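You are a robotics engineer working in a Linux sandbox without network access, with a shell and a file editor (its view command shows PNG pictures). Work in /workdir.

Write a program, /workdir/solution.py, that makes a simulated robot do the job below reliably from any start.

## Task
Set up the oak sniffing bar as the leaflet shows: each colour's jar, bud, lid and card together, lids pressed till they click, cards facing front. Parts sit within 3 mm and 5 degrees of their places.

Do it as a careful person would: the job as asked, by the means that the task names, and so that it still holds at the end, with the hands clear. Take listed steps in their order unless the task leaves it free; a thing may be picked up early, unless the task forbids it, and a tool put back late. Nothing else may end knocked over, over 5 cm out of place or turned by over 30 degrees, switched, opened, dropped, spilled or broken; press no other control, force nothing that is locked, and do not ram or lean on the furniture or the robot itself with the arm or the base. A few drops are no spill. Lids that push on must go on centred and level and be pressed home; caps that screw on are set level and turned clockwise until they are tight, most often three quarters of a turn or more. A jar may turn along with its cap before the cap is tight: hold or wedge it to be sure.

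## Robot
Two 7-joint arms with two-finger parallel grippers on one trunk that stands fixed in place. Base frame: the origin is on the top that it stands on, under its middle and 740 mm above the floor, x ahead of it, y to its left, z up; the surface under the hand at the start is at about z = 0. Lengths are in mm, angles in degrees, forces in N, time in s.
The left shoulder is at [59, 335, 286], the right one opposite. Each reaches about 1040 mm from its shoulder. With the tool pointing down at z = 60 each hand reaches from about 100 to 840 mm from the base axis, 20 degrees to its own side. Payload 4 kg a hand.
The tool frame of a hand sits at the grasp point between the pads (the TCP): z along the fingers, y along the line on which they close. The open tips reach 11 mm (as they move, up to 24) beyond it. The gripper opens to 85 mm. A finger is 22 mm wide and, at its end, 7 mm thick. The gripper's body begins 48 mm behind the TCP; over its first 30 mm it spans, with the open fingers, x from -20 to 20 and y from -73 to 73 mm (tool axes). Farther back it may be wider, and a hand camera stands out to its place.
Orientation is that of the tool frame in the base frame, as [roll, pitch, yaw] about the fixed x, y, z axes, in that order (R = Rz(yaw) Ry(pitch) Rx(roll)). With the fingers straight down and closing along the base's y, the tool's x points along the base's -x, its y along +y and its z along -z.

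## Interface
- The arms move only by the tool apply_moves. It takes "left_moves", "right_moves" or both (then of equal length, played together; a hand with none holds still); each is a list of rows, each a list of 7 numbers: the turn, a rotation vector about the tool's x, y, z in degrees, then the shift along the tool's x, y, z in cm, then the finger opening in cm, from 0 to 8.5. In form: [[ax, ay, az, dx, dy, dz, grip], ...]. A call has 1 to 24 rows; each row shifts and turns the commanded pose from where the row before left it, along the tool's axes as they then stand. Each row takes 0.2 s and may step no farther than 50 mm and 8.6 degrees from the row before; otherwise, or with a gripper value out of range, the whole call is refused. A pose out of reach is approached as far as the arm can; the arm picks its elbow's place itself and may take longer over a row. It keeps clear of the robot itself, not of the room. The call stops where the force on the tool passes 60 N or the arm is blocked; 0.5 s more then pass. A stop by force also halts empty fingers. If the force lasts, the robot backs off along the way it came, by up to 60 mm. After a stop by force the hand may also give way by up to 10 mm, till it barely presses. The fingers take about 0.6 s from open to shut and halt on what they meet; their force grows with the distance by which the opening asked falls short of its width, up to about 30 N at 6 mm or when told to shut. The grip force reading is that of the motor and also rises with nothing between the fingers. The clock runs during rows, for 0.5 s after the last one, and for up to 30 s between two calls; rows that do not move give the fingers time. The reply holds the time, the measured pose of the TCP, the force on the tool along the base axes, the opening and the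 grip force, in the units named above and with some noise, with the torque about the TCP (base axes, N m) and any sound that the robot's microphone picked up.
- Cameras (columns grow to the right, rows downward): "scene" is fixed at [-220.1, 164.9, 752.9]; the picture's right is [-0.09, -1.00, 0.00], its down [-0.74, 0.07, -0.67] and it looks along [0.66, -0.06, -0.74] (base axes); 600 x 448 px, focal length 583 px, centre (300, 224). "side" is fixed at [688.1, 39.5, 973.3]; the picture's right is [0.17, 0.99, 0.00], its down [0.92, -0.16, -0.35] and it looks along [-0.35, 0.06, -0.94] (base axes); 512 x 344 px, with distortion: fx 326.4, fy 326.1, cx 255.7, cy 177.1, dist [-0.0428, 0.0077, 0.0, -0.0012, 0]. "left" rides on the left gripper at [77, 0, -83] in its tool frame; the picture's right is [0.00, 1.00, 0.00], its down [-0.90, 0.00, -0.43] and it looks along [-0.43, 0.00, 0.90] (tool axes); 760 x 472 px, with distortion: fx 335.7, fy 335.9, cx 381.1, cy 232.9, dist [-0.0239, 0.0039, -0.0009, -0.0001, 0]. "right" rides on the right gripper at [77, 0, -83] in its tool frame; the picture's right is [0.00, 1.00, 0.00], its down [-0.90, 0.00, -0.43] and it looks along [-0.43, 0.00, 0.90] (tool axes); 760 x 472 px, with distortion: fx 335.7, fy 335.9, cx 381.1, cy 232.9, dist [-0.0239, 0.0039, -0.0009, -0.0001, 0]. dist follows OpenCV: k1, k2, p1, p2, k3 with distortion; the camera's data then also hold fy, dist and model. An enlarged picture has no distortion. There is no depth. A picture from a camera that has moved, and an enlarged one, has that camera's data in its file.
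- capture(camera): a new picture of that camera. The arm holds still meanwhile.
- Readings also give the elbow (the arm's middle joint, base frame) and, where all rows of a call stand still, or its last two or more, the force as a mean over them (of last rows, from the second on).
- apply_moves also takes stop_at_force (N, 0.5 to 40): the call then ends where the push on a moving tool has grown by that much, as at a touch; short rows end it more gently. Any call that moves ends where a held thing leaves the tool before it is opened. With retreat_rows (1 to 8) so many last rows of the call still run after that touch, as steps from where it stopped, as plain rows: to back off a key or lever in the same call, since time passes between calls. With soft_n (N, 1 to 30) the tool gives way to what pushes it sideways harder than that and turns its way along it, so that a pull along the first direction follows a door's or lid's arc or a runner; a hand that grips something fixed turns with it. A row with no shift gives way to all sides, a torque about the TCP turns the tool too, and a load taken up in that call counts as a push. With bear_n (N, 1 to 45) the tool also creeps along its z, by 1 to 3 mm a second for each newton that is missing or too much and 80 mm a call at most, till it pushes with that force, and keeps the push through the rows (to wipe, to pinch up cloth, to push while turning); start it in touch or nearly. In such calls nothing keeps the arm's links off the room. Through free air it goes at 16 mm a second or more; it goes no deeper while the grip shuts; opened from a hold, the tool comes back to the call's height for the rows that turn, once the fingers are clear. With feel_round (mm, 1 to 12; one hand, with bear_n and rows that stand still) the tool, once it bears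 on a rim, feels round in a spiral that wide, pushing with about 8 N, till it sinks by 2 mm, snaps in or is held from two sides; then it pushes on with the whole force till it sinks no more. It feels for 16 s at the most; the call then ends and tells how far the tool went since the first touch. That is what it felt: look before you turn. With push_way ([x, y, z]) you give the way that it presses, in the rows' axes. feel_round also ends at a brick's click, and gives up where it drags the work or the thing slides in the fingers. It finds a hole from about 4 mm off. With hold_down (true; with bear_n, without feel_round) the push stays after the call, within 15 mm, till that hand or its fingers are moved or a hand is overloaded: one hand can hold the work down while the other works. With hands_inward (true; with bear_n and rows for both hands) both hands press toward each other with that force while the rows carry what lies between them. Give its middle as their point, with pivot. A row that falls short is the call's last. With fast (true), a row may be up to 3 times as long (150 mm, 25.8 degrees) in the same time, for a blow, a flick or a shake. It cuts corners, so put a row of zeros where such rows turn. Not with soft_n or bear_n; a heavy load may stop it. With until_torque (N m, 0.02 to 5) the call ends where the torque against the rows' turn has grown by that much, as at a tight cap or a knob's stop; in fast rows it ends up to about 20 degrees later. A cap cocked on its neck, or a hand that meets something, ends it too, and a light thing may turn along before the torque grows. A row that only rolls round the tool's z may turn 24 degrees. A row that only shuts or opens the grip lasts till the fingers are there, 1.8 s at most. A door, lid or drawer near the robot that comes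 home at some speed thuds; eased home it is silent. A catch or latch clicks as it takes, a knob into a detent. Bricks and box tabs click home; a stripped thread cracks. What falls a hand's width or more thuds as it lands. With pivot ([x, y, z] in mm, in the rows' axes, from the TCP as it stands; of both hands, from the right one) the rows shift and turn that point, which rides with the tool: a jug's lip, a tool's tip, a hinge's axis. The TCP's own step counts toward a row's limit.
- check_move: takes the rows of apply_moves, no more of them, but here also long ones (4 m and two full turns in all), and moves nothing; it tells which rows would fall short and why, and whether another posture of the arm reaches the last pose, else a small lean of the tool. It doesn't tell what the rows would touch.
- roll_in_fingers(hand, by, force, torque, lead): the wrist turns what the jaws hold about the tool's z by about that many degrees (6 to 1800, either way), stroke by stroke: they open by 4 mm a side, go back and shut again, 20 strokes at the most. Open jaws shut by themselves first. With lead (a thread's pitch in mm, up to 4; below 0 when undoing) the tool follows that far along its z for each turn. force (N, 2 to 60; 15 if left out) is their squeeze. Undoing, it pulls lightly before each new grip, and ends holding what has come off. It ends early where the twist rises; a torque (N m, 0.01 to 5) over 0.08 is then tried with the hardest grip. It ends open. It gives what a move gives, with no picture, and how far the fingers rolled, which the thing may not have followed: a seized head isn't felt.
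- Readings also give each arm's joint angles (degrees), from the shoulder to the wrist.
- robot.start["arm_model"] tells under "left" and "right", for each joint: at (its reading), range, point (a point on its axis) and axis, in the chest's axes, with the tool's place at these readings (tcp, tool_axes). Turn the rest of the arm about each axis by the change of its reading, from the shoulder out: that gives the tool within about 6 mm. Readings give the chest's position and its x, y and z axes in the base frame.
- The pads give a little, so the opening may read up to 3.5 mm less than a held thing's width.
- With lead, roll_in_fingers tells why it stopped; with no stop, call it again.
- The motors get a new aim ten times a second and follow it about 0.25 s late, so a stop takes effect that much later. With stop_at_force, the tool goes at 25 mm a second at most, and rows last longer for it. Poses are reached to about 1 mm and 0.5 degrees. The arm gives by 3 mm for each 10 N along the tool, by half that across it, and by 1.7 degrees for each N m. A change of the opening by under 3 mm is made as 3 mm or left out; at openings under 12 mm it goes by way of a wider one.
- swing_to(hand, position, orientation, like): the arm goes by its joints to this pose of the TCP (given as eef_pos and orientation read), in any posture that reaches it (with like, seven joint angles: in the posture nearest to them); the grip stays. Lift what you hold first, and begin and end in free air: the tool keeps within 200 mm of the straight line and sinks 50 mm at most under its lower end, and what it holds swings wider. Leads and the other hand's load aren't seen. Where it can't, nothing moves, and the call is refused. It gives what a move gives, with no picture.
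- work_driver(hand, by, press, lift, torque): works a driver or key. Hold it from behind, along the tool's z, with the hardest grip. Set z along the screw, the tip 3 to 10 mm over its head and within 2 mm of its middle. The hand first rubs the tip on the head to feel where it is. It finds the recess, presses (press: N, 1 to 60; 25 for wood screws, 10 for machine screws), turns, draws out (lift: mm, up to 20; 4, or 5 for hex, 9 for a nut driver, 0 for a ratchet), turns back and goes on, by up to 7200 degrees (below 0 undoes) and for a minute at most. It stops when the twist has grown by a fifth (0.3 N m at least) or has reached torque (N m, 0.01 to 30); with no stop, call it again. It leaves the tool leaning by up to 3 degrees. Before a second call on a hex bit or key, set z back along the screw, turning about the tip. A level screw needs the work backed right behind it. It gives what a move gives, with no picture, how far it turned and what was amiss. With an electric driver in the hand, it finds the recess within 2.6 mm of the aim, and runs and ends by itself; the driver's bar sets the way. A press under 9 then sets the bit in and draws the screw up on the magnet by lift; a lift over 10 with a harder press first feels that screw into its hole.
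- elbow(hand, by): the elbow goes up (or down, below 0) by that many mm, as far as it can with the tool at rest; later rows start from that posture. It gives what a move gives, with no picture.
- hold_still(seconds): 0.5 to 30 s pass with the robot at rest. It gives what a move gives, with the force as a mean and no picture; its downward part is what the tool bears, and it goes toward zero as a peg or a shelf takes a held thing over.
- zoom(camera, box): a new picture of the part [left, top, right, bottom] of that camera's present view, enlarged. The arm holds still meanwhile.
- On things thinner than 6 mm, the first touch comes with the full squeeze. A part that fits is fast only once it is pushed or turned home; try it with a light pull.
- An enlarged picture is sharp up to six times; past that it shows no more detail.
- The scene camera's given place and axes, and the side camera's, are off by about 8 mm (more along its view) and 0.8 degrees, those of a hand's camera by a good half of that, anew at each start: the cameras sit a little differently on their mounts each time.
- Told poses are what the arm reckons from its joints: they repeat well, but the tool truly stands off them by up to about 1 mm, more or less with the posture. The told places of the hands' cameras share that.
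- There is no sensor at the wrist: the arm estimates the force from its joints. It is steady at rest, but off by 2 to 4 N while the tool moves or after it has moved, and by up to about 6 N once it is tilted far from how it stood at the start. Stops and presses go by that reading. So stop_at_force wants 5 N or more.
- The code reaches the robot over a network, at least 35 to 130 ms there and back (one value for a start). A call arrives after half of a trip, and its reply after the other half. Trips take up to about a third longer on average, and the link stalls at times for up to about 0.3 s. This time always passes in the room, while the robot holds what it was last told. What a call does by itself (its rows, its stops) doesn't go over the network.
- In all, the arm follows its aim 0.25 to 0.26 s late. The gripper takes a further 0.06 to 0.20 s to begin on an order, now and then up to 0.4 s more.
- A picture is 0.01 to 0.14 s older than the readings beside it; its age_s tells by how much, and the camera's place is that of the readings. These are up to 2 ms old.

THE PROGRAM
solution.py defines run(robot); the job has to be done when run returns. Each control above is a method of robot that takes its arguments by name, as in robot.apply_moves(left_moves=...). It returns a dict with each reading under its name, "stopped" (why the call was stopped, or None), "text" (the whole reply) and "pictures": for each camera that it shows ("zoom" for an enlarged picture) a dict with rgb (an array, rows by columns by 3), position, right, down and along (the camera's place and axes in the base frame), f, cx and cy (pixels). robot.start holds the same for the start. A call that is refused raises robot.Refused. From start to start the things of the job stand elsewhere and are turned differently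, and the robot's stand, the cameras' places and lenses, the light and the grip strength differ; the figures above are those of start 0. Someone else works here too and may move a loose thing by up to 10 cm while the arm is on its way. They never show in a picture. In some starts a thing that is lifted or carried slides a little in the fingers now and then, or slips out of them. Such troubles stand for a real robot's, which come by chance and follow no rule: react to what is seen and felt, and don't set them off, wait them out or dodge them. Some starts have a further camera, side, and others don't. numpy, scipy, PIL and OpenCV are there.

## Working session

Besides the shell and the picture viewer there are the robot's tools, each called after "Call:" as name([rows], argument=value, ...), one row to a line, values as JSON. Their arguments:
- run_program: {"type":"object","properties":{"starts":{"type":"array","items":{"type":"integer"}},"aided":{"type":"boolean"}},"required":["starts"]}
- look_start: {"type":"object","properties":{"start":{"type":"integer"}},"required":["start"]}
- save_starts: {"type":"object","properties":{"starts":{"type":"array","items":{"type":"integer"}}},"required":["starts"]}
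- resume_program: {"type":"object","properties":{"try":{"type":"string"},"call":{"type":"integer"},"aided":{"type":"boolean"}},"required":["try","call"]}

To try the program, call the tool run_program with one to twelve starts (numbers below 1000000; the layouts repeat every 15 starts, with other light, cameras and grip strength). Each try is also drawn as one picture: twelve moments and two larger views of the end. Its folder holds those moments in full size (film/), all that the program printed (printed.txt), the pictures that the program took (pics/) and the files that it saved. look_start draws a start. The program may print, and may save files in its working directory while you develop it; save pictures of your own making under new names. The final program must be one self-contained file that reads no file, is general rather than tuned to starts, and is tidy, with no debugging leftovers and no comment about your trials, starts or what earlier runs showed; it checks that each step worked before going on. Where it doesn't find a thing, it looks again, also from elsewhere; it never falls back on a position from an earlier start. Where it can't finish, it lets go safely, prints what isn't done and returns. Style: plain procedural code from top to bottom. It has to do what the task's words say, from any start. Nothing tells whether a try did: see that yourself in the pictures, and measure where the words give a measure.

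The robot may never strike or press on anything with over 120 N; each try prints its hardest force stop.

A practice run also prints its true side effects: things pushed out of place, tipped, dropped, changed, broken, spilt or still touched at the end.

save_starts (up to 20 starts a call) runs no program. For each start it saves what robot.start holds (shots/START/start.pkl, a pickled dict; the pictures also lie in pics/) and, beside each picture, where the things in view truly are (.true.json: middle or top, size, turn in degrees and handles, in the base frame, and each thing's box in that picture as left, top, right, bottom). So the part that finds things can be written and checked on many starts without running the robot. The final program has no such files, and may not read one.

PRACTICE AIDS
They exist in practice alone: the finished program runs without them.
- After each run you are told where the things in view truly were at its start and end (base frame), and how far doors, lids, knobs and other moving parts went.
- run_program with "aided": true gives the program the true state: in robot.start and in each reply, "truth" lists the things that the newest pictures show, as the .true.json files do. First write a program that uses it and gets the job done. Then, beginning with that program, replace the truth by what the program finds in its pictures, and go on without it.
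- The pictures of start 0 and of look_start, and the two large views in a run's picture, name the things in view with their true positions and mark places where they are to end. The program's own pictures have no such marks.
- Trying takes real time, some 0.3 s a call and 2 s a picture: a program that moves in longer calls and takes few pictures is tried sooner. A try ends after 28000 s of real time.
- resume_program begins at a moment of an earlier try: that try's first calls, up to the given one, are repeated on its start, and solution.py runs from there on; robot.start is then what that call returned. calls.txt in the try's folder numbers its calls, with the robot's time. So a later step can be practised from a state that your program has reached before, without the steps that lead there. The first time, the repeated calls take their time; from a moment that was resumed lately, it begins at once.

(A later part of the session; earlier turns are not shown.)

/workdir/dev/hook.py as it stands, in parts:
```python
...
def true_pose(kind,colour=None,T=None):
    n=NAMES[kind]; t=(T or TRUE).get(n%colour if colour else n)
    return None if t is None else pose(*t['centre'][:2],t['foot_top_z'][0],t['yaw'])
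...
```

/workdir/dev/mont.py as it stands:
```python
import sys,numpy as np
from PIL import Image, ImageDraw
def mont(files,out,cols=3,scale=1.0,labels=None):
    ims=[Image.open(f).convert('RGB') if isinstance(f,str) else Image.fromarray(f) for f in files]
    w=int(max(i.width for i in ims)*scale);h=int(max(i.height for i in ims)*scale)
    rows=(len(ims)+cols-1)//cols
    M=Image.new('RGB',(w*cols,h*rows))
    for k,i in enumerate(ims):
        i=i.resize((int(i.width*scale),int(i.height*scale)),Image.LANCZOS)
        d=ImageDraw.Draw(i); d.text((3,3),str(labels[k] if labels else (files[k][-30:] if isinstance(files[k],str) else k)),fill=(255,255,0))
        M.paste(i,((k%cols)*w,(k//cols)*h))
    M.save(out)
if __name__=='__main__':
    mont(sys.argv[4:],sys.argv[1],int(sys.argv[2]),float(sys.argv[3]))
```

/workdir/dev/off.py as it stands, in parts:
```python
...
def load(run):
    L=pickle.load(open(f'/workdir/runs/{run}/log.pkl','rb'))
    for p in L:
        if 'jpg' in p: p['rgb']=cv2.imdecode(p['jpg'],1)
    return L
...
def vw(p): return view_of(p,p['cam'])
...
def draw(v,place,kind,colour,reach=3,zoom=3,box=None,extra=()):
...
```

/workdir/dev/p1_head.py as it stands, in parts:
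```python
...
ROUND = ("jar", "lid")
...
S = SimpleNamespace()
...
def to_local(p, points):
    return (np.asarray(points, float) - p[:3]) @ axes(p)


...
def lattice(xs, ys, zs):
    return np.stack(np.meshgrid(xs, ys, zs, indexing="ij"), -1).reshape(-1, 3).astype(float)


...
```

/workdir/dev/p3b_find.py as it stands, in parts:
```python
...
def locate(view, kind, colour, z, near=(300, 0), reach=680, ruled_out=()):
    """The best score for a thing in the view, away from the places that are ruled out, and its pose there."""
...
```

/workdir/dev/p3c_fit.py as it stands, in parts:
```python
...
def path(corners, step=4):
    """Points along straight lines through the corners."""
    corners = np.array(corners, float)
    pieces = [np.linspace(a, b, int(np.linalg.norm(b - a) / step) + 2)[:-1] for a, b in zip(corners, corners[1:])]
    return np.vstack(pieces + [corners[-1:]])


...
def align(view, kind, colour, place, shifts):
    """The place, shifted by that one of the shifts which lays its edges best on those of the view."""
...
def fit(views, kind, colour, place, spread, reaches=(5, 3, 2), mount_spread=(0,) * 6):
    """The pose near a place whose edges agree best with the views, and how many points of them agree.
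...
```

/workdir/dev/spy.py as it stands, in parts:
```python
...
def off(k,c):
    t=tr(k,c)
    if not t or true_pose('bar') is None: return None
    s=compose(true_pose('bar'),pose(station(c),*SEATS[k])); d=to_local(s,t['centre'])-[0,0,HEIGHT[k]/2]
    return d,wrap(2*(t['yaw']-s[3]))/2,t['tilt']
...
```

```bash
cd /workdir; cat runs/075_start51/printed.txt; echo; cat runs/075_start51/said.txt | head -80; echo; cat runs/075_start24/printed.txt; cat runs/075_start50/printed.txt
```

```text
  !! stopped 152 stopped in row 8 (right hand): the held thing left the tool; the comma
TROUBLE 152 set_up jar purple stopped in row 8 (right hand): the held thing left the tool; the commanded pose is now the measured one
C g  [1,-1 y1|1,-2 y1] t0
C o  [-1,-2 y3|-2,-2 y5] [0,-0 y-1|-1,-1 y2] t0
C p  [-2,-2 y2|-2,-2 y3] [0,-1 y-1|-2,-1 y1] t0
TROUBLE 393 set_up lid green it is not where it was
TROUBLE 417 set_up lid green it is not where it was
TROUBLE 499 set_up lid purple it is not where it was
  unwind 508 look_down right
ggg4 o4 p2 g4 o4 
667 815.1

survey pictures 21
fetched jar green right 90
entry 116 jar 1.7
fetched jar orange right 131
entry 138 jar 4.0
fetched jar purple right 150
TROUBLE 152 set_up jar purple stopped in row 8 (right hand): the held thing left the tool; the commanded pose is now the measured one
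fetched jar purple right 172
entry 184 jar 4.0
grip 226 a11.6 f1.9 p0 f1.5
fetched bud green right 227
entry 235 bud -1.0
bud g 1,-2,0 y1 t0 a11.6 f1.9 p0 f1.5 f1.3 
grip 273 a12.1 f1.7 p-9 f0.8
fetched bud orange right 274
entry 282 bud 0.2
bud o -2,-2,0 y5 t0 a12.1 f1.7 p-9 f0.8 f1.3 
grip 329 a11.8 f1.9 p0 f1.2
fetched bud purple right 330
entry 339 bud -0.2
bud p -2,-2,0 y3 t0 a11.8 f1.9 p0 f1.2 f1.1 
TROUBLE 393 set_up lid green it is not where it was
TROUBLE 417 set_up lid green it is not where it was
fetched lid green right 441
entry 448 lid 4.2
fetched lid orange right 473
entry 480 lid 5.2
TROUBLE 499 set_up lid purple it is not where it was
fetched lid purple right 524
entry 532 lid 5.0
fetched card green right 558
entry 564 card 3.2
card green 575 8.5 -0,4,-0 y0 t5
card green 588 8.5 -0,4,-0 y0 t5
card green 601 3.5 -1,1,0 y0 t2
fetched card orange right 609
entry 619 card 3.0
card orange 630 3.8 -0,1,0 y0 t2
fetched card purple right 638
entry 645 card 3.2
card purple 656 2.5 -1,1,0 y0 t1
card green 660 3.5 -1,1,0 y0 t2
card orange 664 3.8 -0,1,0 y0 t2
TROUBLE 181 set_up bud green it slips out of the fingers
TROUBLE 246 set_up bud green it slips out of the fingers
  MOVED 250 green bud by 5 z14 t60
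  MOVED 250 orange bud by 7 z14 t0
  MOVED 250 purple bud by 5 z14 t0
  MOVED 250 sample tray by 13 z4 t0
C g  [5,-3 y-3|3,-4 y-4] [-0,-1 y-3|-1,-1 y0] t60
C o  [1,-4 y-3|-0,-4 y0] [0,-1 y1|-0,-1 y3] t0
C p  [0,4 y1|-1,4 y0] [-2,-0 y-1|-2,0 y0] t0
g2 o2 p2 g2 o2 
644 835.4
  MOVED 110 orange sniffing jar by 97 z26 t0
C g  [0,0 y-4|-0,-1 y0] [-2,-1 y2|-2,-2 y4] [-0,-0 y1|-1,-1 y3] t0
C o  [3,2 y-3|1,1 y-1] [-1,-0 y-2|-2,-0 y2] t0
C p  [6,0 y-2|5,2 y-1] [-0,-1 y0|-0,-0 y1] t0
  unwind 451 carry right
TROUBLE 452 set_up lid orange swing_to was refused: it found no way there; nothing moved
  unwind 464 look_down right
  unwind 516 carry right
gg4 o2 p2 g4 o2 
682 817.0
```

```bash
cd /workdir; cat > dev/t11.py <<'EOF'
exec(open('dev/off.py').read())
L=load('075_start51')
ims=[]
for p in L:
    if 385<=p['n']<=525 and p['tag']=='reach_for':
        S.mount[p['cam']]=p['mount']; S.places=p['places']; S.done=p['done']
        v=vw(p)
        H=p['hand']
        k,c=min([k for k in p['places'] if k[0]=='lid'],key=lambda k:np.linalg.norm(to_local(H,p['places'][k][:3])[:2]))
        last=p['places'][k,c]; T=true_pose(k,c,p['truth'])
        shifts=np.arange(-14,14.1,.75)
        pl=align(v,k,c,last,lattice(shifts,shifts,[0])); pl,ag=fit([v],k,c,pl,(3,3,0,0,0,0))
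        print(p['n'],c,H.round(0),(last-T)[:3],(pl-T)[:3],ag,locate(v,k,c,0,last,130)[0])
        ims.append(cv2.resize(draw(v,T,k,c,3,2,(240,200)),(480,400)))
im=np.vstack([np.hstack((ims+[ims[0]*0]*4)[i:i+4]) for i in range(0,len(ims),4)])
cv2.imwrite('dev/m1.png',im[...,::-1])
EOF
python3 dev/t11.py
```

```text
390 green [303. 244. 113. -75. -10.   0.] [0.41 0.63 0.  ] [ 0.65 -0.08  0.  ] 78 1.0
393 green [302. 243.  54. -75. -10.  -0.] [ 0.64 -0.07  0.  ] [0.71 0.39 0.  ] 32 1.0
415 green [305. 244. 114. -90. -10.  -0.] [1.17 0.25 0.  ] [ 0.9  -0.14  0.  ] 75 1.0
417 green [304. 244.  52. -90. -10.   0.] [ 0.91 -0.13  0.  ] [1.16 0.3  0.  ] 25 1.0
436 green [304. 242. 111. -90. -10.  -0.] [ 1.05 -0.65  0.  ] [ 0.85 -0.2   0.  ] 75 1.0
438 green [304. 244.  53. -90. -10.   0.] [ 0.84 -0.2   0.  ] [0.91 0.39 0.  ] 43 1.0
466 orange [215. 180. 113. 105.   0.   0.] [ 1.75 -0.63  0.  ] [ 1.07 -1.4   0.  ] 80 1.0
469 orange [214. 180.  51. 105.  -0.   0.] [ 1.07 -1.39  0.  ] [ 0.9  -2.05  0.  ] 49 1.0
495 purple [ 180.  317.  114. -135.    0.   -0.] [-1.32 -2.32  0.  ] [ 1.05 -0.35  0.  ] 80 1.0
499 purple [ 183.  319.   52. -135.   -0.    0.] [ 1.06 -0.35  0.  ] [ 1.53 -0.19  0.  ] 27 1.0
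519 purple [ 182.  321.  112. -135.   -0.   -0.] [0.68 0.59 0.  ] [0.72 0.06 0.  ] 80 1.0
521 purple [ 183.  319.   52. -135.   -0.   -0.] [0.71 0.08 0.  ] [ 0.76 -0.01  0.  ] 63 1.0
```

View /workdir/dev/m1.png

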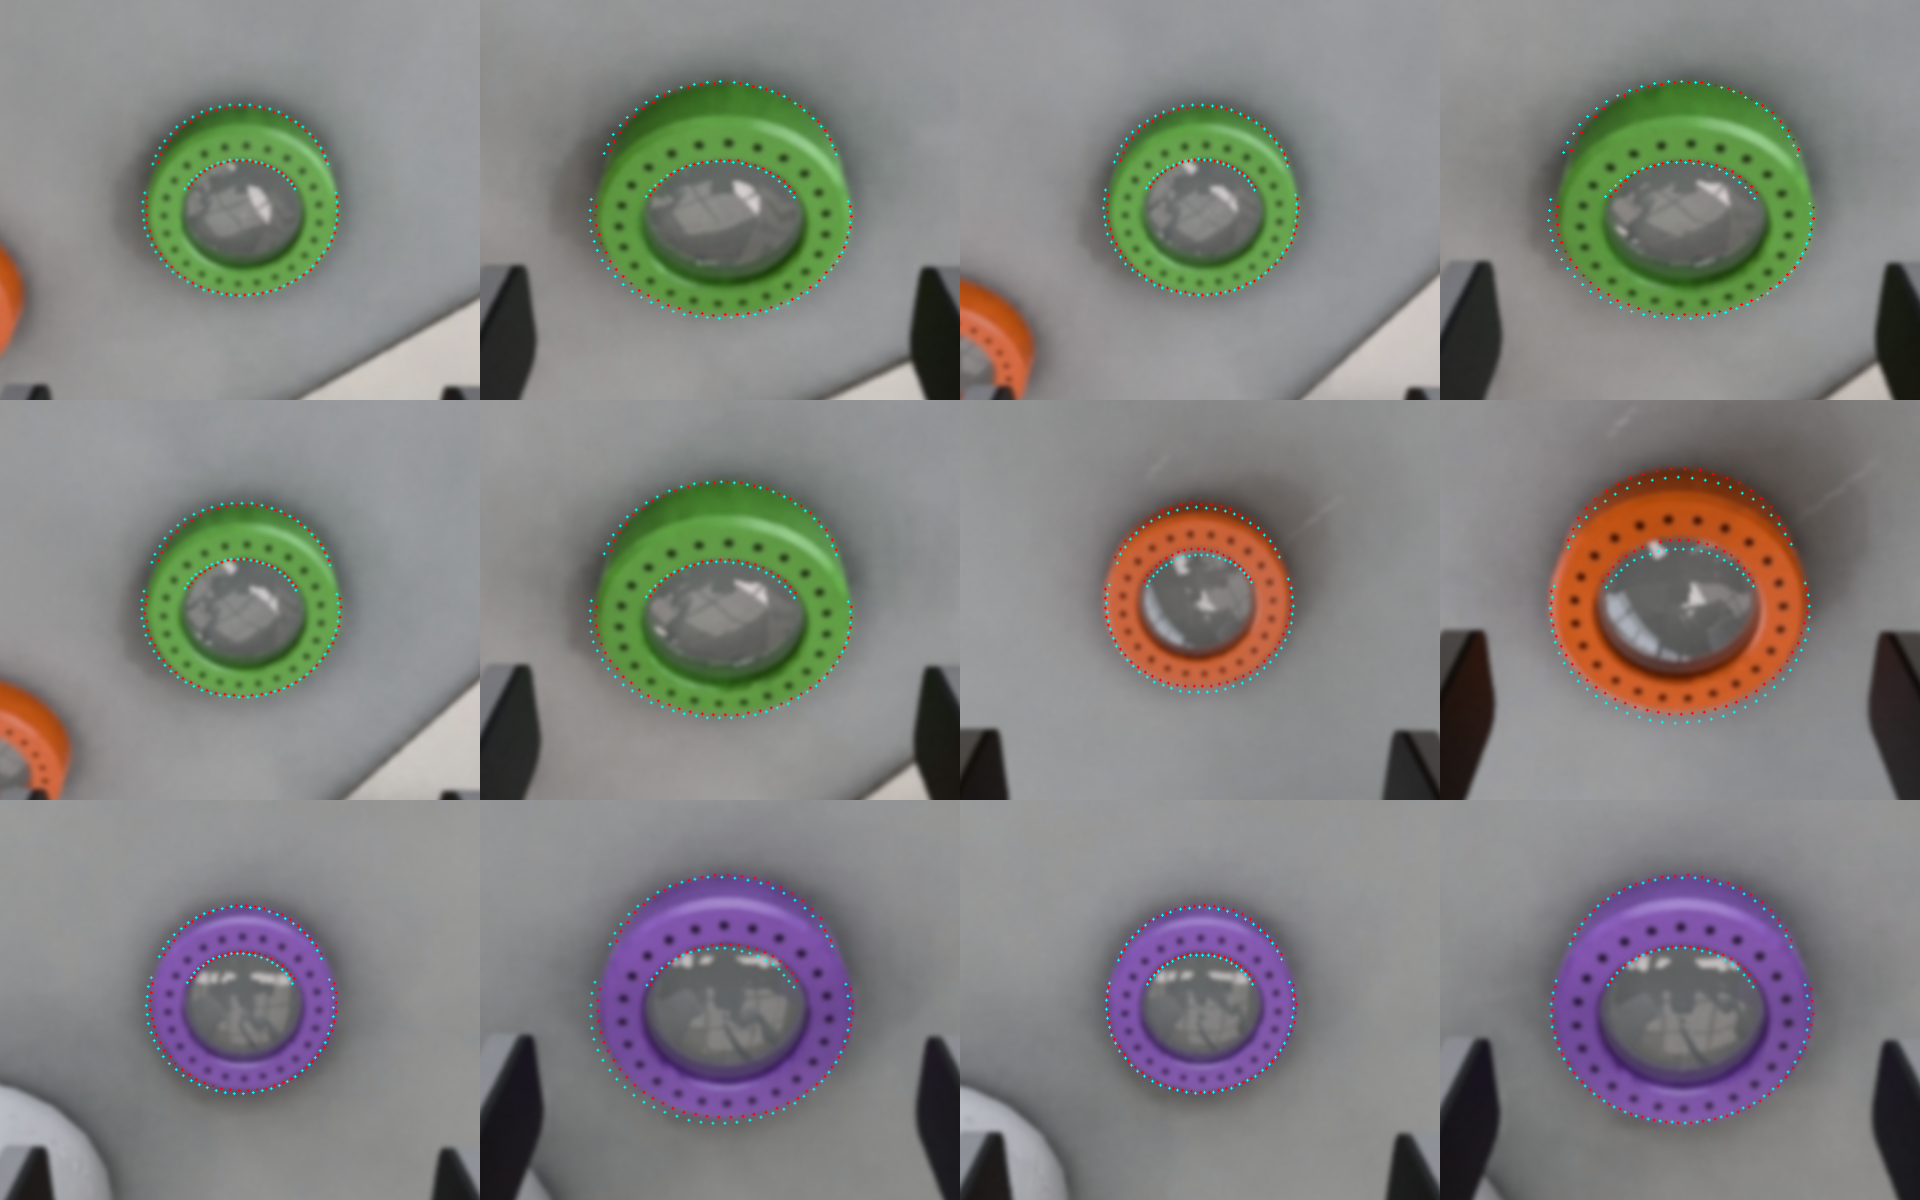

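```bash
cd /workdir; cat > dev/t12.py <<'EOF'
exec(open('dev/off.py').read())
from multiprocessing import Pool
def job(run):
    L=load(run); out=[]
    for p in L:
        if p['tag'] in('reach_for','set_up') and p.get('mount') is not None and not p['zoom']:
            S.mount[p['cam']]=p['mount']; S.places=p['places']; S.done=p['done']
            H=p['hand']
            cand=[k for k in p['places'] if k[1] and k not in p['done']]
            if not cand: continue
            k,c=min(cand,key=lambda k:np.linalg.norm(to_local(H,p['places'][k][:3])[:2]))
            if k not in ROUND: continue
            last=p['places'][k,c]; T=true_pose(k,c,p['truth'])
            if T is None or np.linalg.norm((last-T)[:2])>12: continue
            v=vw(p)
            shifts=np.arange(-14,14.1,.75)
            pl0=align(v,k,c,last,lattice(shifts,shifts,[0])); row=[k=='lid',p['tag']=='set_up',H[2]-last[2]]
            for zs in (0,0.3,1):
                pl,ag=fit([v],k,c,pl0,(3,3,zs,0,0,0))
                row+=[np.linalg.norm((pl-T)[:2]),pl[2]-last[2],ag]
            out.append(row)
    return out
runs=[os.path.basename(r) for r in sorted(glob.glob('runs/07[2-5]_*'))]
with Pool(8) as P: R=np.array(sum(P.map(job,runs),[]),float)
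pickle.dump(R,open('dev/t12.pkl','wb'))
for lid in (0,1):
  for su in (0,1):
    for near in (0,1):
        m=(R[:,0]==lid)&(R[:,1]==su)&((R[:,2]<(80 if lid else 110))==near)
        if m.any():
            print('lid' if lid else 'jar','sits' if su else 'reach','near' if near else 'far',m.sum())
            for j in range(3): print('   err',np.percentile(R[m,3+3*j],(50,90,100)),'dz',np.percentile(R[m,4+3*j],(0,50,100)),'ag',np.percentile(R[m,5+3*j],(0,5,50)))
EOF
nproc; time python3 dev/t12.py
```

```text
2
jar reach far 48
   err [0.84 1.46 1.83] dz [0. 0. 0.] ag [44.   48.05 55.  ]
   err [0.84 1.51 2.07] dz [-0.7   0.32  0.71] ag [47.   49.35 56.  ]
   err [0.96 1.69 2.47] dz [-2.56  0.92  2.26] ag [51. 52. 57.]
jar reach near 46
   err [0.87 1.58 1.96] dz [0. 0. 0.] ag [52.   55.25 58.  ]
   err [0.91 1.52 2.28] dz [-1.25  0.27  0.87] ag [55.   56.25 59.  ]
   err [1.   1.59 2.5 ] dz [-2.26  0.47  1.38] ag [54. 57. 59.]
jar sits far 3
   err [1.08 1.75 1.92] dz [-0. -0.  0.] ag [39. 39. 39.]
   err [1.01 1.64 1.8 ] dz [-0.66 -0.48 -0.3 ] ag [38.  38.3 41. ]
   err [1.   1.3  1.37] dz [-2.65 -1.63 -1.39] ag [38.  38.5 43. ]
jar sits near 42
   err [0.82 1.42 2.63] dz [-0.  0.  0.] ag [29.   31.05 36.  ]
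   err [0.84 1.45 2.8 ] dz [-0.83 -0.32  0.27] ag [31.   32.05 36.5 ]
   err [0.94 1.93 3.21] dz [-4.71 -1.37  0.94] ag [33. 34. 39.]
lid reach far 51
   err [0.84 1.36 1.97] dz [0. 0. 0.] ag [75. 75. 79.]
   err [0.86 1.41 1.96] dz [-1.35  0.    0.63] ag [75. 76. 79.]
   err [0.84 1.44 1.96] dz [-2.13  0.    1.04] ag [75. 76. 80.]
lid reach near 50
   err [0.86 1.42 2.24] dz [0. 0. 0.] ag [25.   36.95 80.  ]
   err [0.94 1.49 1.95] dz [-2.09 -0.01  1.09] ag [77.   77.45 80.  ]
   err [0.95 1.51 1.96] dz [-2.51 -0.01  1.32] ag [77. 78. 80.]
lid sits far 44
   err [0.91 1.55 1.83] dz [-0.  0.  0.] ag [53.   54.15 70.  ]
   err [0.98 1.5  1.78] dz [0.26 0.99 1.37] ag [70.  72.  76.5]
   err [0.92 1.45 1.89] dz [0.36 1.46 2.11] ag [69.   71.15 77.  ]
real	0m20.011s
user	0m37.329s
sys	0m1.852s
```

```bash
cd /workdir; sed -n 178,252p runs/075_start24/trace.txt | cut -c1-170
```

```text
178 set_opening<pinch<fetch<fetch r [ 475.2 -346.7   45.7 -130.7   -0.3    0.3] gap 10.8/0.5 ask 11.1 F[-0.8, -1.9, 1.4] q[-25, 42, -34, 111, 38, 38, 15]   
179 set_opening<pinch<fetch<fetch r [ 475.7 -346.2   45.6 -130.7   -0.3    0.3] gap 11.2/1.4 ask 11.0 F[-1.5, -1.4, 2.5] q[-25, 42, -34, 110, 38, 38, 15]   
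180 shift<keeps_hold<keeps_hold<pinch r [ 475.3 -346.4   49.9 -130.7   -0.3    0.3] gap 10.8/0.1 ask 11.0 F[-1.0, -2.1, -0.1] q[-25, 42, -35, 110, 38, 39, 16]   
181 keeps_hold<pinch<fetch<fetch r [ 475.3 -346.4   49.8 -130.7   -0.3    0.3] gap 10.8/0.0 ask 11.0 F[-1.0, -2.1, 0.0] q[-25, 42, -35, 110, 38, 39, 16]   
182 set_opening<free_hand<attempt<run r [ 475.3 -346.4   49.8 -130.7   -0.3    0.3] gap 28.8/0.1 ask 28.8 F[-1.1, -2.0, 0.0] q[-25, 42, -35, 110, 38, 39, 16]   
183 shift<lift<free_hand<attempt r [ 474.9 -346.6  110.2 -130.7   -0.3    0.3] gap 28.8/0.0 ask 28.8 F[-0.4, -1.0, 0.6] q[-29, 36, -40, 107, 31, 47, 21]   
184 approach<look_down<find_again<set_up r [ 474.9 -346.6  110.2 -130.7   -0.3    0.3] gap 28.8/0.0 ask 85.0 F[-0.4, -1.0, 0.6] q[-29, 36, -40, 107, 31, 47, 21]   every r
185 follow<approach<look_down<find_again r [ 475.5 -346.4  259.3  120.1    0.    -0.2] gap 85.2/0.0 ask 85.0 F[0.6, -1.0, -0.5] q[-16, 18, -18, 94, 6, 67, -63]   
186 look<look_down<find_again<set_up r [ 475.5 -346.4  259.3  120.1    0.    -0.2] gap 85.2/0.0 ask 85.0 F[0.6, -1.0, -0.5] q[-16, 18, -18, 94, 6, 67, -63]   
187 approach<look_down<find_again<set_up r [ 475.5 -346.4  259.3  120.1    0.    -0.2] gap 85.2/0.0 ask 85.0 F[0.6, -1.0, -0.5] q[-16, 18, -18, 94, 6, 67, -63]   every ro
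188 follow<approach<look_down<find_again r [288.7  18.8 150.6 150.   -0.1   0.2] gap 85.2/0.0 ask 85.0 F[0.9, -2.7, 0.3] q[34, 29, -32, 104, 19, 51, -105]   
189 look<look_down<find_again<set_up r [288.7  18.8 150.6 150.   -0.1   0.2] gap 85.2/0.0 ask 85.0 F[0.9, -2.7, 0.3] q[34, 29, -32, 104, 19, 51, -105]   
190 approach<reach_for<fetch<fetch r [288.7  18.8 150.6 150.   -0.1   0.2] gap 85.2/0.0 ask 31.0 F[0.9, -2.7, 0.3] q[34, 29, -32, 104, 19, 51, -105]   every row is in rea
191 follow<approach<reach_for<fetch r [ 470.8 -349.9  117.8 -132.9   10.3   -0.1] gap 30.4/0.1 ask 31.0 F[-1.9, -2.4, 1.7] q[-47, 38, -56, 114, 37, 40, 18]   
192 look<reach_for<fetch<fetch r [ 470.8 -349.9  117.8 -132.9   10.3   -0.1] gap 30.4/0.1 ask 31.0 F[-1.9, -2.4, 1.7] q[-47, 38, -56, 114, 37, 40, 18]   
193 shift<settle<reach_for<fetch r [ 469.5 -350.3   60.2 -131.8    9.9    0.1] gap 30.8/0.2 ask 31.0 F[0.3, -1.6, 1.3] q[-41, 43, -48, 117, 46, 32, 12]   
194 shift<settle<reach_for<fetch r [ 470.5 -350.4   60.3 -131.8    9.9    0.1] gap 30.4/0.0 ask 31.0 F[-0.3, -1.7, 1.1] q[-41, 43, -48, 117, 46, 32, 12]   
195 shift<settle<reach_for<fetch r [ 470.2 -351.7   60.2 -131.8    9.9    0.1] gap 30.8/0.1 ask 31.0 F[-0.2, -0.8, 1.4] q[-42, 43, -48, 117, 46, 32, 12]   
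196 shift<settle<reach_for<fetch r [ 469.6 -350.5   59.1 -131.8   10.3   -0.2] gap 30.4/0.0 ask 31.0 F[-1.0, -1.9, 1.3] q[-42, 43, -48, 117, 46, 32, 12]   
197 look<reach_for<fetch<fetch r [ 469.6 -350.5   59.1 -131.8   10.3   -0.2] gap 30.4/0.0 ask 31.0 F[-1.0, -1.9, 1.3] q[-42, 43, -48, 117, 46, 32, 12]   
198 shift<settle<reach_for<fetch r [ 469.8 -351.2   60.4 -130.1    9.7   -0.2] gap 30.8/0.1 ask 31.0 F[-1.2, -2.0, 1.4] q[-42, 44, -49, 116, 46, 33, 14]   
199 shift<lower<lower<feel_ground r [ 469.6 -350.9   28.9 -130.2    9.7   -0.2] gap 30.4/0.1 ask 31.0 F[-0.2, -2.1, 1.5] q[-38, 46, -43, 117, 50, 28, 11] stopped in row 1
200 shift<lift<fetch<fetch r [ 469.8 -351.1   58.8 -130.1    9.7   -0.1] gap 30.8/0.0 ask 31.0 F[-0.4, -2.0, -0.8] q[-42, 43, -48, 116, 46, 33, 14]   
201 approach<reach_for<fetch<fetch r [ 469.8 -351.1   58.8 -130.1    9.7   -0.1] gap 30.8/0.0 ask 31.0 F[-0.4, -2.0, -0.8] q[-42, 43, -48, 116, 46, 33, 14]   every row is
202 follow<approach<reach_for<fetch r [ 472.5 -347.3  121.5 -130.1    0.    -0.2] gap 30.8/0.0 ask 31.0 F[0.0, -1.2, 0.2] q[-36, 38, -52, 107, 38, 53, 16]   
203 look<reach_for<fetch<fetch r [ 472.5 -347.3  121.5 -130.1    0.    -0.2] gap 30.8/0.0 ask 31.0 F[0.0, -1.2, 0.2] q[-36, 38, -52, 107, 38, 53, 16]   
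204 shift<settle<reach_for<fetch r [ 473.5 -348.1   62.2 -130.6    0.2    0.1] gap 30.8/0.1 ask 31.0 F[0.2, -1.9, -0.3] q[-33, 44, -46, 110, 45, 45, 10]   
205 shift<settle<reach_for<fetch r [ 474.3 -347.    63.9 -131.1    0.2    0.1] gap 30.8/0.1 ask 31.0 F[0.6, -2.7, 0.0] q[-33, 44, -46, 110, 45, 45, 9]   
206 shift<settle<reach_for<fetch r [ 473.3 -347.8   62.5 -131.    -0.5    0. ] gap 30.4/0.0 ask 31.0 F[0.7, -2.3, -0.3] q[-32, 44, -46, 110, 45, 46, 9]   
207 shift<settle<reach_for<fetch r [ 473.1 -347.    63.7 -131.     0.2    0.1] gap 30.8/0.0 ask 31.0 F[0.7, -1.9, -0.4] q[-33, 44, -46, 110, 45, 45, 9]   
208 shift<settle<reach_for<fetch r [ 474.3 -346.9   62.5 -131.1   -0.1   -0.3] gap 30.8/0.0 ask 31.0 F[0.1, -1.9, -0.2] q[-32, 44, -46, 109, 44, 45, 10]   
209 look<reach_for<fetch<fetch r [ 474.3 -346.9   62.5 -131.1   -0.1   -0.3] gap 30.8/0.0 ask 31.0 F[0.1, -1.9, -0.2] q[-32, 44, -46, 109, 44, 45, 10]   
210 shift<settle<reach_for<fetch r [ 472.9 -348.4   64.  -129.1    0.2    0.1] gap 30.8/0.1 ask 31.0 F[-0.4, -1.8, -0.4] q[-33, 44, -46, 110, 45, 45, 11]   
211 shift<settle<reach_for<fetch r [ 473.9 -346.8   62.5 -129.2    0.2    0.1] gap 30.8/0.0 ask 31.0 F[-1.1, -1.8, 0.5] q[-33, 44, -46, 110, 45, 45, 11]   
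212 shift<settle<reach_for<fetch r [ 473.9 -347.    63.2 -129.2   -0.5    0. ] gap 30.8/0.1 ask 31.0 F[-0.8, -2.1, 0.1] q[-32, 44, -46, 109, 45, 46, 11]   
213 shift<settle<reach_for<fetch r [ 472.5 -347.2   62.8 -129.2    0.1    0.1] gap 30.8/0.1 ask 31.0 F[0.1, -1.9, 0.5] q[-33, 44, -46, 110, 45, 45, 11]   
214 shift<settle<reach_for<fetch r [ 473.8 -347.4   63.2 -129.2    0.2    0.1] gap 30.4/0.1 ask 31.0 F[0.3, -1.7, 0.2] q[-33, 44, -46, 110, 45, 45, 11]   
215 shift<lower<lower<feel_ground r [ 473.8 -347.2   27.2 -129.2    0.1    0. ] gap 30.8/0.1 ask 31.0 F[-0.8, -1.4, 0.6] q[-30, 47, -42, 111, 49, 40, 8] stopped in row 15
216 shift<pinch<fetch<fetch r [ 473.6 -347.4   31.8 -129.2    0.2    0.1] gap 30.8/0.1 ask 31.0 F[-0.6, -2.2, -0.2] q[-30, 47, -42, 111, 49, 41, 8]   
217 set_opening<pinch<fetch<fetch r [ 473.5 -347.4   31.2 -129.1    0.    -0.2] gap 25.6/0.1 ask 26.0 F[-0.7, -1.6, -0.3] q[-30, 47, -42, 111, 48, 41, 9]   
218 shift<settle<pinch<fetch r [ 473.6 -347.7   35.3 -129.1    0.    -0.2] gap 25.6/0.0 ask 26.0 F[0.1, -1.4, -0.3] q[-31, 47, -43, 111, 48, 41, 9]   
219 set_opening<pinch<fetch<fetch r [ 473.5 -347.4   36.3 -129.1    0.3    0.2] gap 22.0/0.2 ask 21.6 F[0.4, -1.4, 0.1] q[-31, 46, -43, 111, 48, 41, 9]   
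220 set_opening<pinch<fetch<fetch r [ 473.5 -347.4   36.4 -129.1    0.3    0.2] gap 22.0/0.0 ask 21.5 F[0.3, -1.0, -0.1] q[-31, 46, -43, 111, 48, 41, 9]   
221 set_opening<pinch<fetch<fetch r [ 473.4 -347.3   35.3 -129.1    0.3    0.1] gap 22.0/0.3 ask 21.4 F[0.5, -1.2, 0.0] q[-31, 46, -42, 111, 48, 41, 9]   
222 set_opening<pinch<fetch<fetch r [ 473.4 -347.3   35.4 -129.1    0.3    0.1] gap 21.2/0.8 ask 21.2 F[0.4, -1.2, 0.5] q[-31, 46, -42, 111, 48, 41, 9]   
223 set_opening<pinch<fetch<fetch r [ 473.4 -347.2   35.7 -129.1    0.3    0.1] gap 21.6/0.9 ask 21.1 F[0.3, -1.1, 0.5] q[-31, 46, -42, 111, 48, 41, 9]   
224 set_opening<pinch<fetch<fetch r [ 473.3 -347.3   35.8 -129.1    0.3    0.1] gap 21.6/0.6 ask 21.0 F[0.3, -1.3, -0.2] q[-31, 46, -43, 111, 48, 41, 9]   
225 set_opening<pinch<fetch<fetch r [ 473.3 -347.4   35.7 -129.2    0.3    0.1] gap 20.8/0.7 ask 20.9 F[0.3, -1.4, -0.2] q[-31, 46, -43, 111, 48, 41, 9]   
226 set_opening<pinch<fetch<fetch r [ 473.4 -347.6   35.9 -129.2    0.2    0.1] gap 20.8/0.4 ask 20.7 F[0.1, -1.5, 0.1] q[-31, 46, -43, 111, 48, 41, 9]   
227 set_opening<pinch<fetch<fetch r [ 473.4 -347.7   35.6 -129.2    0.2    0. ] gap 20.8/0.1 ask 20.6 F[0.3, -1.5, -0.9] q[-31, 46, -43, 111, 48, 41, 9]   
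228 set_opening<pinch<fetch<fetch r [ 473.4 -347.6   35.5 -129.2    0.2    0. ] gap 20.8/0.1 ask 20.5 F[0.3, -1.5, -1.0] q[-31, 46, -43, 111, 48, 41, 9]   
229 set_opening<pinch<fetch<fetch r [ 473.3 -347.6   35.5 -129.2    0.2    0. ] gap 20.0/0.4 ask 20.4 F[0.3, -1.5, -1.0] q[-31, 46, -43, 111, 48, 41, 9]   
230 set_opening<pinch<fetch<fetch r [ 473.4 -347.6   35.5 -129.2    0.2    0. ] gap 20.4/0.3 ask 20.2 F[0.3, -1.5, -0.9] q[-31, 46, -43, 111, 48, 41, 9]   
231 set_opening<pinch<fetch<fetch r [ 473.5 -347.7   35.9 -129.2    0.2    0. ] gap 20.4/0.2 ask 20.1 F[0.4, -1.2, -1.3] q[-31, 46, -43, 111, 48, 41, 9]   
232 set_opening<pinch<fetch<fetch r [ 474.5 -347.1   37.5 -129.2    0.3    0.2] gap 19.2/2.2 ask 20.0 F[-0.5, -1.1, 3.8] q[-31, 46, -43, 111, 48, 41, 9]   
233 shift<keeps_hold<keeps_hold<pinch r [ 474.3 -347.3   40.8 -129.2    0.2    0.1] gap 21.2/0.1 ask 20.0 F[-0.5, -2.1, -0.2] q[-31, 46, -43, 111, 47, 42, 9]   
234 keeps_hold<pinch<fetch<fetch r [ 474.3 -347.3   40.7 -129.2    0.2    0.1] gap 21.2/0.1 ask 20.0 F[-0.4, -2.2, -0.3] q[-31, 46, -43, 111, 47, 42, 9]   
235 shift<pinch<fetch<fetch r [ 473.  -347.3   35.  -129.1   -0.1   -0.1] gap 28.8/2.0 ask 20.0 F[-0.5, -2.5, 0.6] q[-30, 46, -42, 111, 48, 41, 9]   
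236 set_opening<pinch<fetch<fetch r [ 473.  -347.2   34.8 -129.1    0.     0. ] gap 25.6/0.1 ask 26.0 F[-1.1, -2.1, 0.6] q[-30, 46, -42, 111, 48, 41, 9]   
237 shift<settle<pinch<fetch r [ 474.  -347.3   35.8 -129.1    0.     0. ] gap 25.6/0.1 ask 26.0 F[-1.3, -1.9, 0.8] q[-30, 46, -42, 111, 48, 41, 9]   
238 shift<settle<pinch<fetch r [ 474.  -347.2   35.8 -129.1    0.     0. ] gap 25.6/0.1 ask 26.0 F[-1.4, -1.8, 0.7] q[-30, 46, -42, 111, 48, 41, 9]   
239 shift<settle<pinch<fetch r [ 473.9 -347.    34.8 -129.1    0.     0. ] gap 25.6/0.1 ask 26.0 F[-0.6, -1.9, 0.7] q[-30, 46, -42, 111, 48, 41, 9]   
240 shift<settle<pinch<fetch r [ 473.3 -347.    34.7 -129.6    0.4   -0.3] gap 25.6/0.1 ask 26.0 F[-0.7, -1.3, 0.0] q[-31, 46, -42, 111, 48, 41, 9]   
241 shift<settle<pinch<fetch r [ 474.1 -347.    35.8 -129.1    0.     0. ] gap 25.6/0.1 ask 26.0 F[-0.8, -2.3, 0.2] q[-30, 46, -42, 111, 48, 41, 9]   
242 set_opening<pinch<fetch<fetch r [ 474.5 -347.8   36.8 -129.2    0.3    0.3] gap 20.4/1.6 ask 19.9 F[-0.3, -2.2, 3.4] q[-30, 46, -42, 111, 48, 41, 9]   
243 shift<keeps_hold<keeps_hold<pinch r [ 473.6 -348.    40.8 -129.2    0.2    0.3] gap 19.6/0.0 ask 19.9 F[-1.2, -2.5, 1.3] q[-31, 46, -43, 111, 47, 41, 9]   
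244 keeps_hold<pinch<fetch<fetch r [ 473.6 -347.7   40.6 -129.2    0.3    0.3] gap 19.6/0.0 ask 19.9 F[-1.2, -2.5, 1.4] q[-31, 46, -43, 111, 47, 41, 9]   
245 shift<pinch<fetch<fetch r [ 474.2 -346.7   37.2 -129.1   -0.1   -0.1] gap 20.0/1.5 ask 19.9 F[-0.7, -3.0, 5.0] q[-30, 46, -42, 111, 47, 42, 9]   
246 set_opening<pinch<fetch<fetch r [ 474.1 -346.7   35.  -129.1   -0.1   -0.1] gap 26.0/0.1 ask 26.0 F[-0.8, -3.4, 1.9] q[-30, 46, -42, 111, 48, 41, 9]   
247 shift<lift<free_hand<attempt r [ 474.4 -346.2   96.4 -129.1    0.     0. ] gap 26.0/0.0 ask 26.0 F[0.5, -1.4, 0.8] q[-34, 41, -49, 108, 41, 49, 15]   
248 approach<look_down<find_again<set_up r [ 474.4 -346.2   96.4 -129.1    0.     0. ] gap 26.0/0.0 ask 85.0 F[0.5, -1.4, 0.8] q[-34, 41, -49, 108, 41, 49, 15]   every ro
249 follow<approach<look_down<find_again r [ 474.3 -346.4  259.1  119.8    0.3    0. ] gap 85.2/0.1 ask 85.0 F[-0.2, -1.9, 1.2] q[-24, 19, -30, 94, 10, 68, -68]   
250 look<look_down<find_again<set_up r [ 474.3 -346.4  259.1  119.8    0.3    0. ] gap 85.2/0.1 ask 85.0 F[-0.2, -1.9, 1.2] q[-24, 19, -30, 94, 10, 68, -68]   
251 approach<look_down<find_again<set_up r [ 474.3 -346.4  259.1  119.8    0.3    0. ] gap 85.2/0.1 ask 85.0 F[-0.2, -1.9, 1.2] q[-24, 19, -30, 94, 10, 68, -68]   every r
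252 follow<approach<look_down<find_again r [287.   17.9 151.8 149.9  -0.2  -0. ] gap 85.2/0.0 ask 85.0 F[0.2, -2.8, 0.9] q[29, 30, -38, 104, 23, 52, -109]   
```

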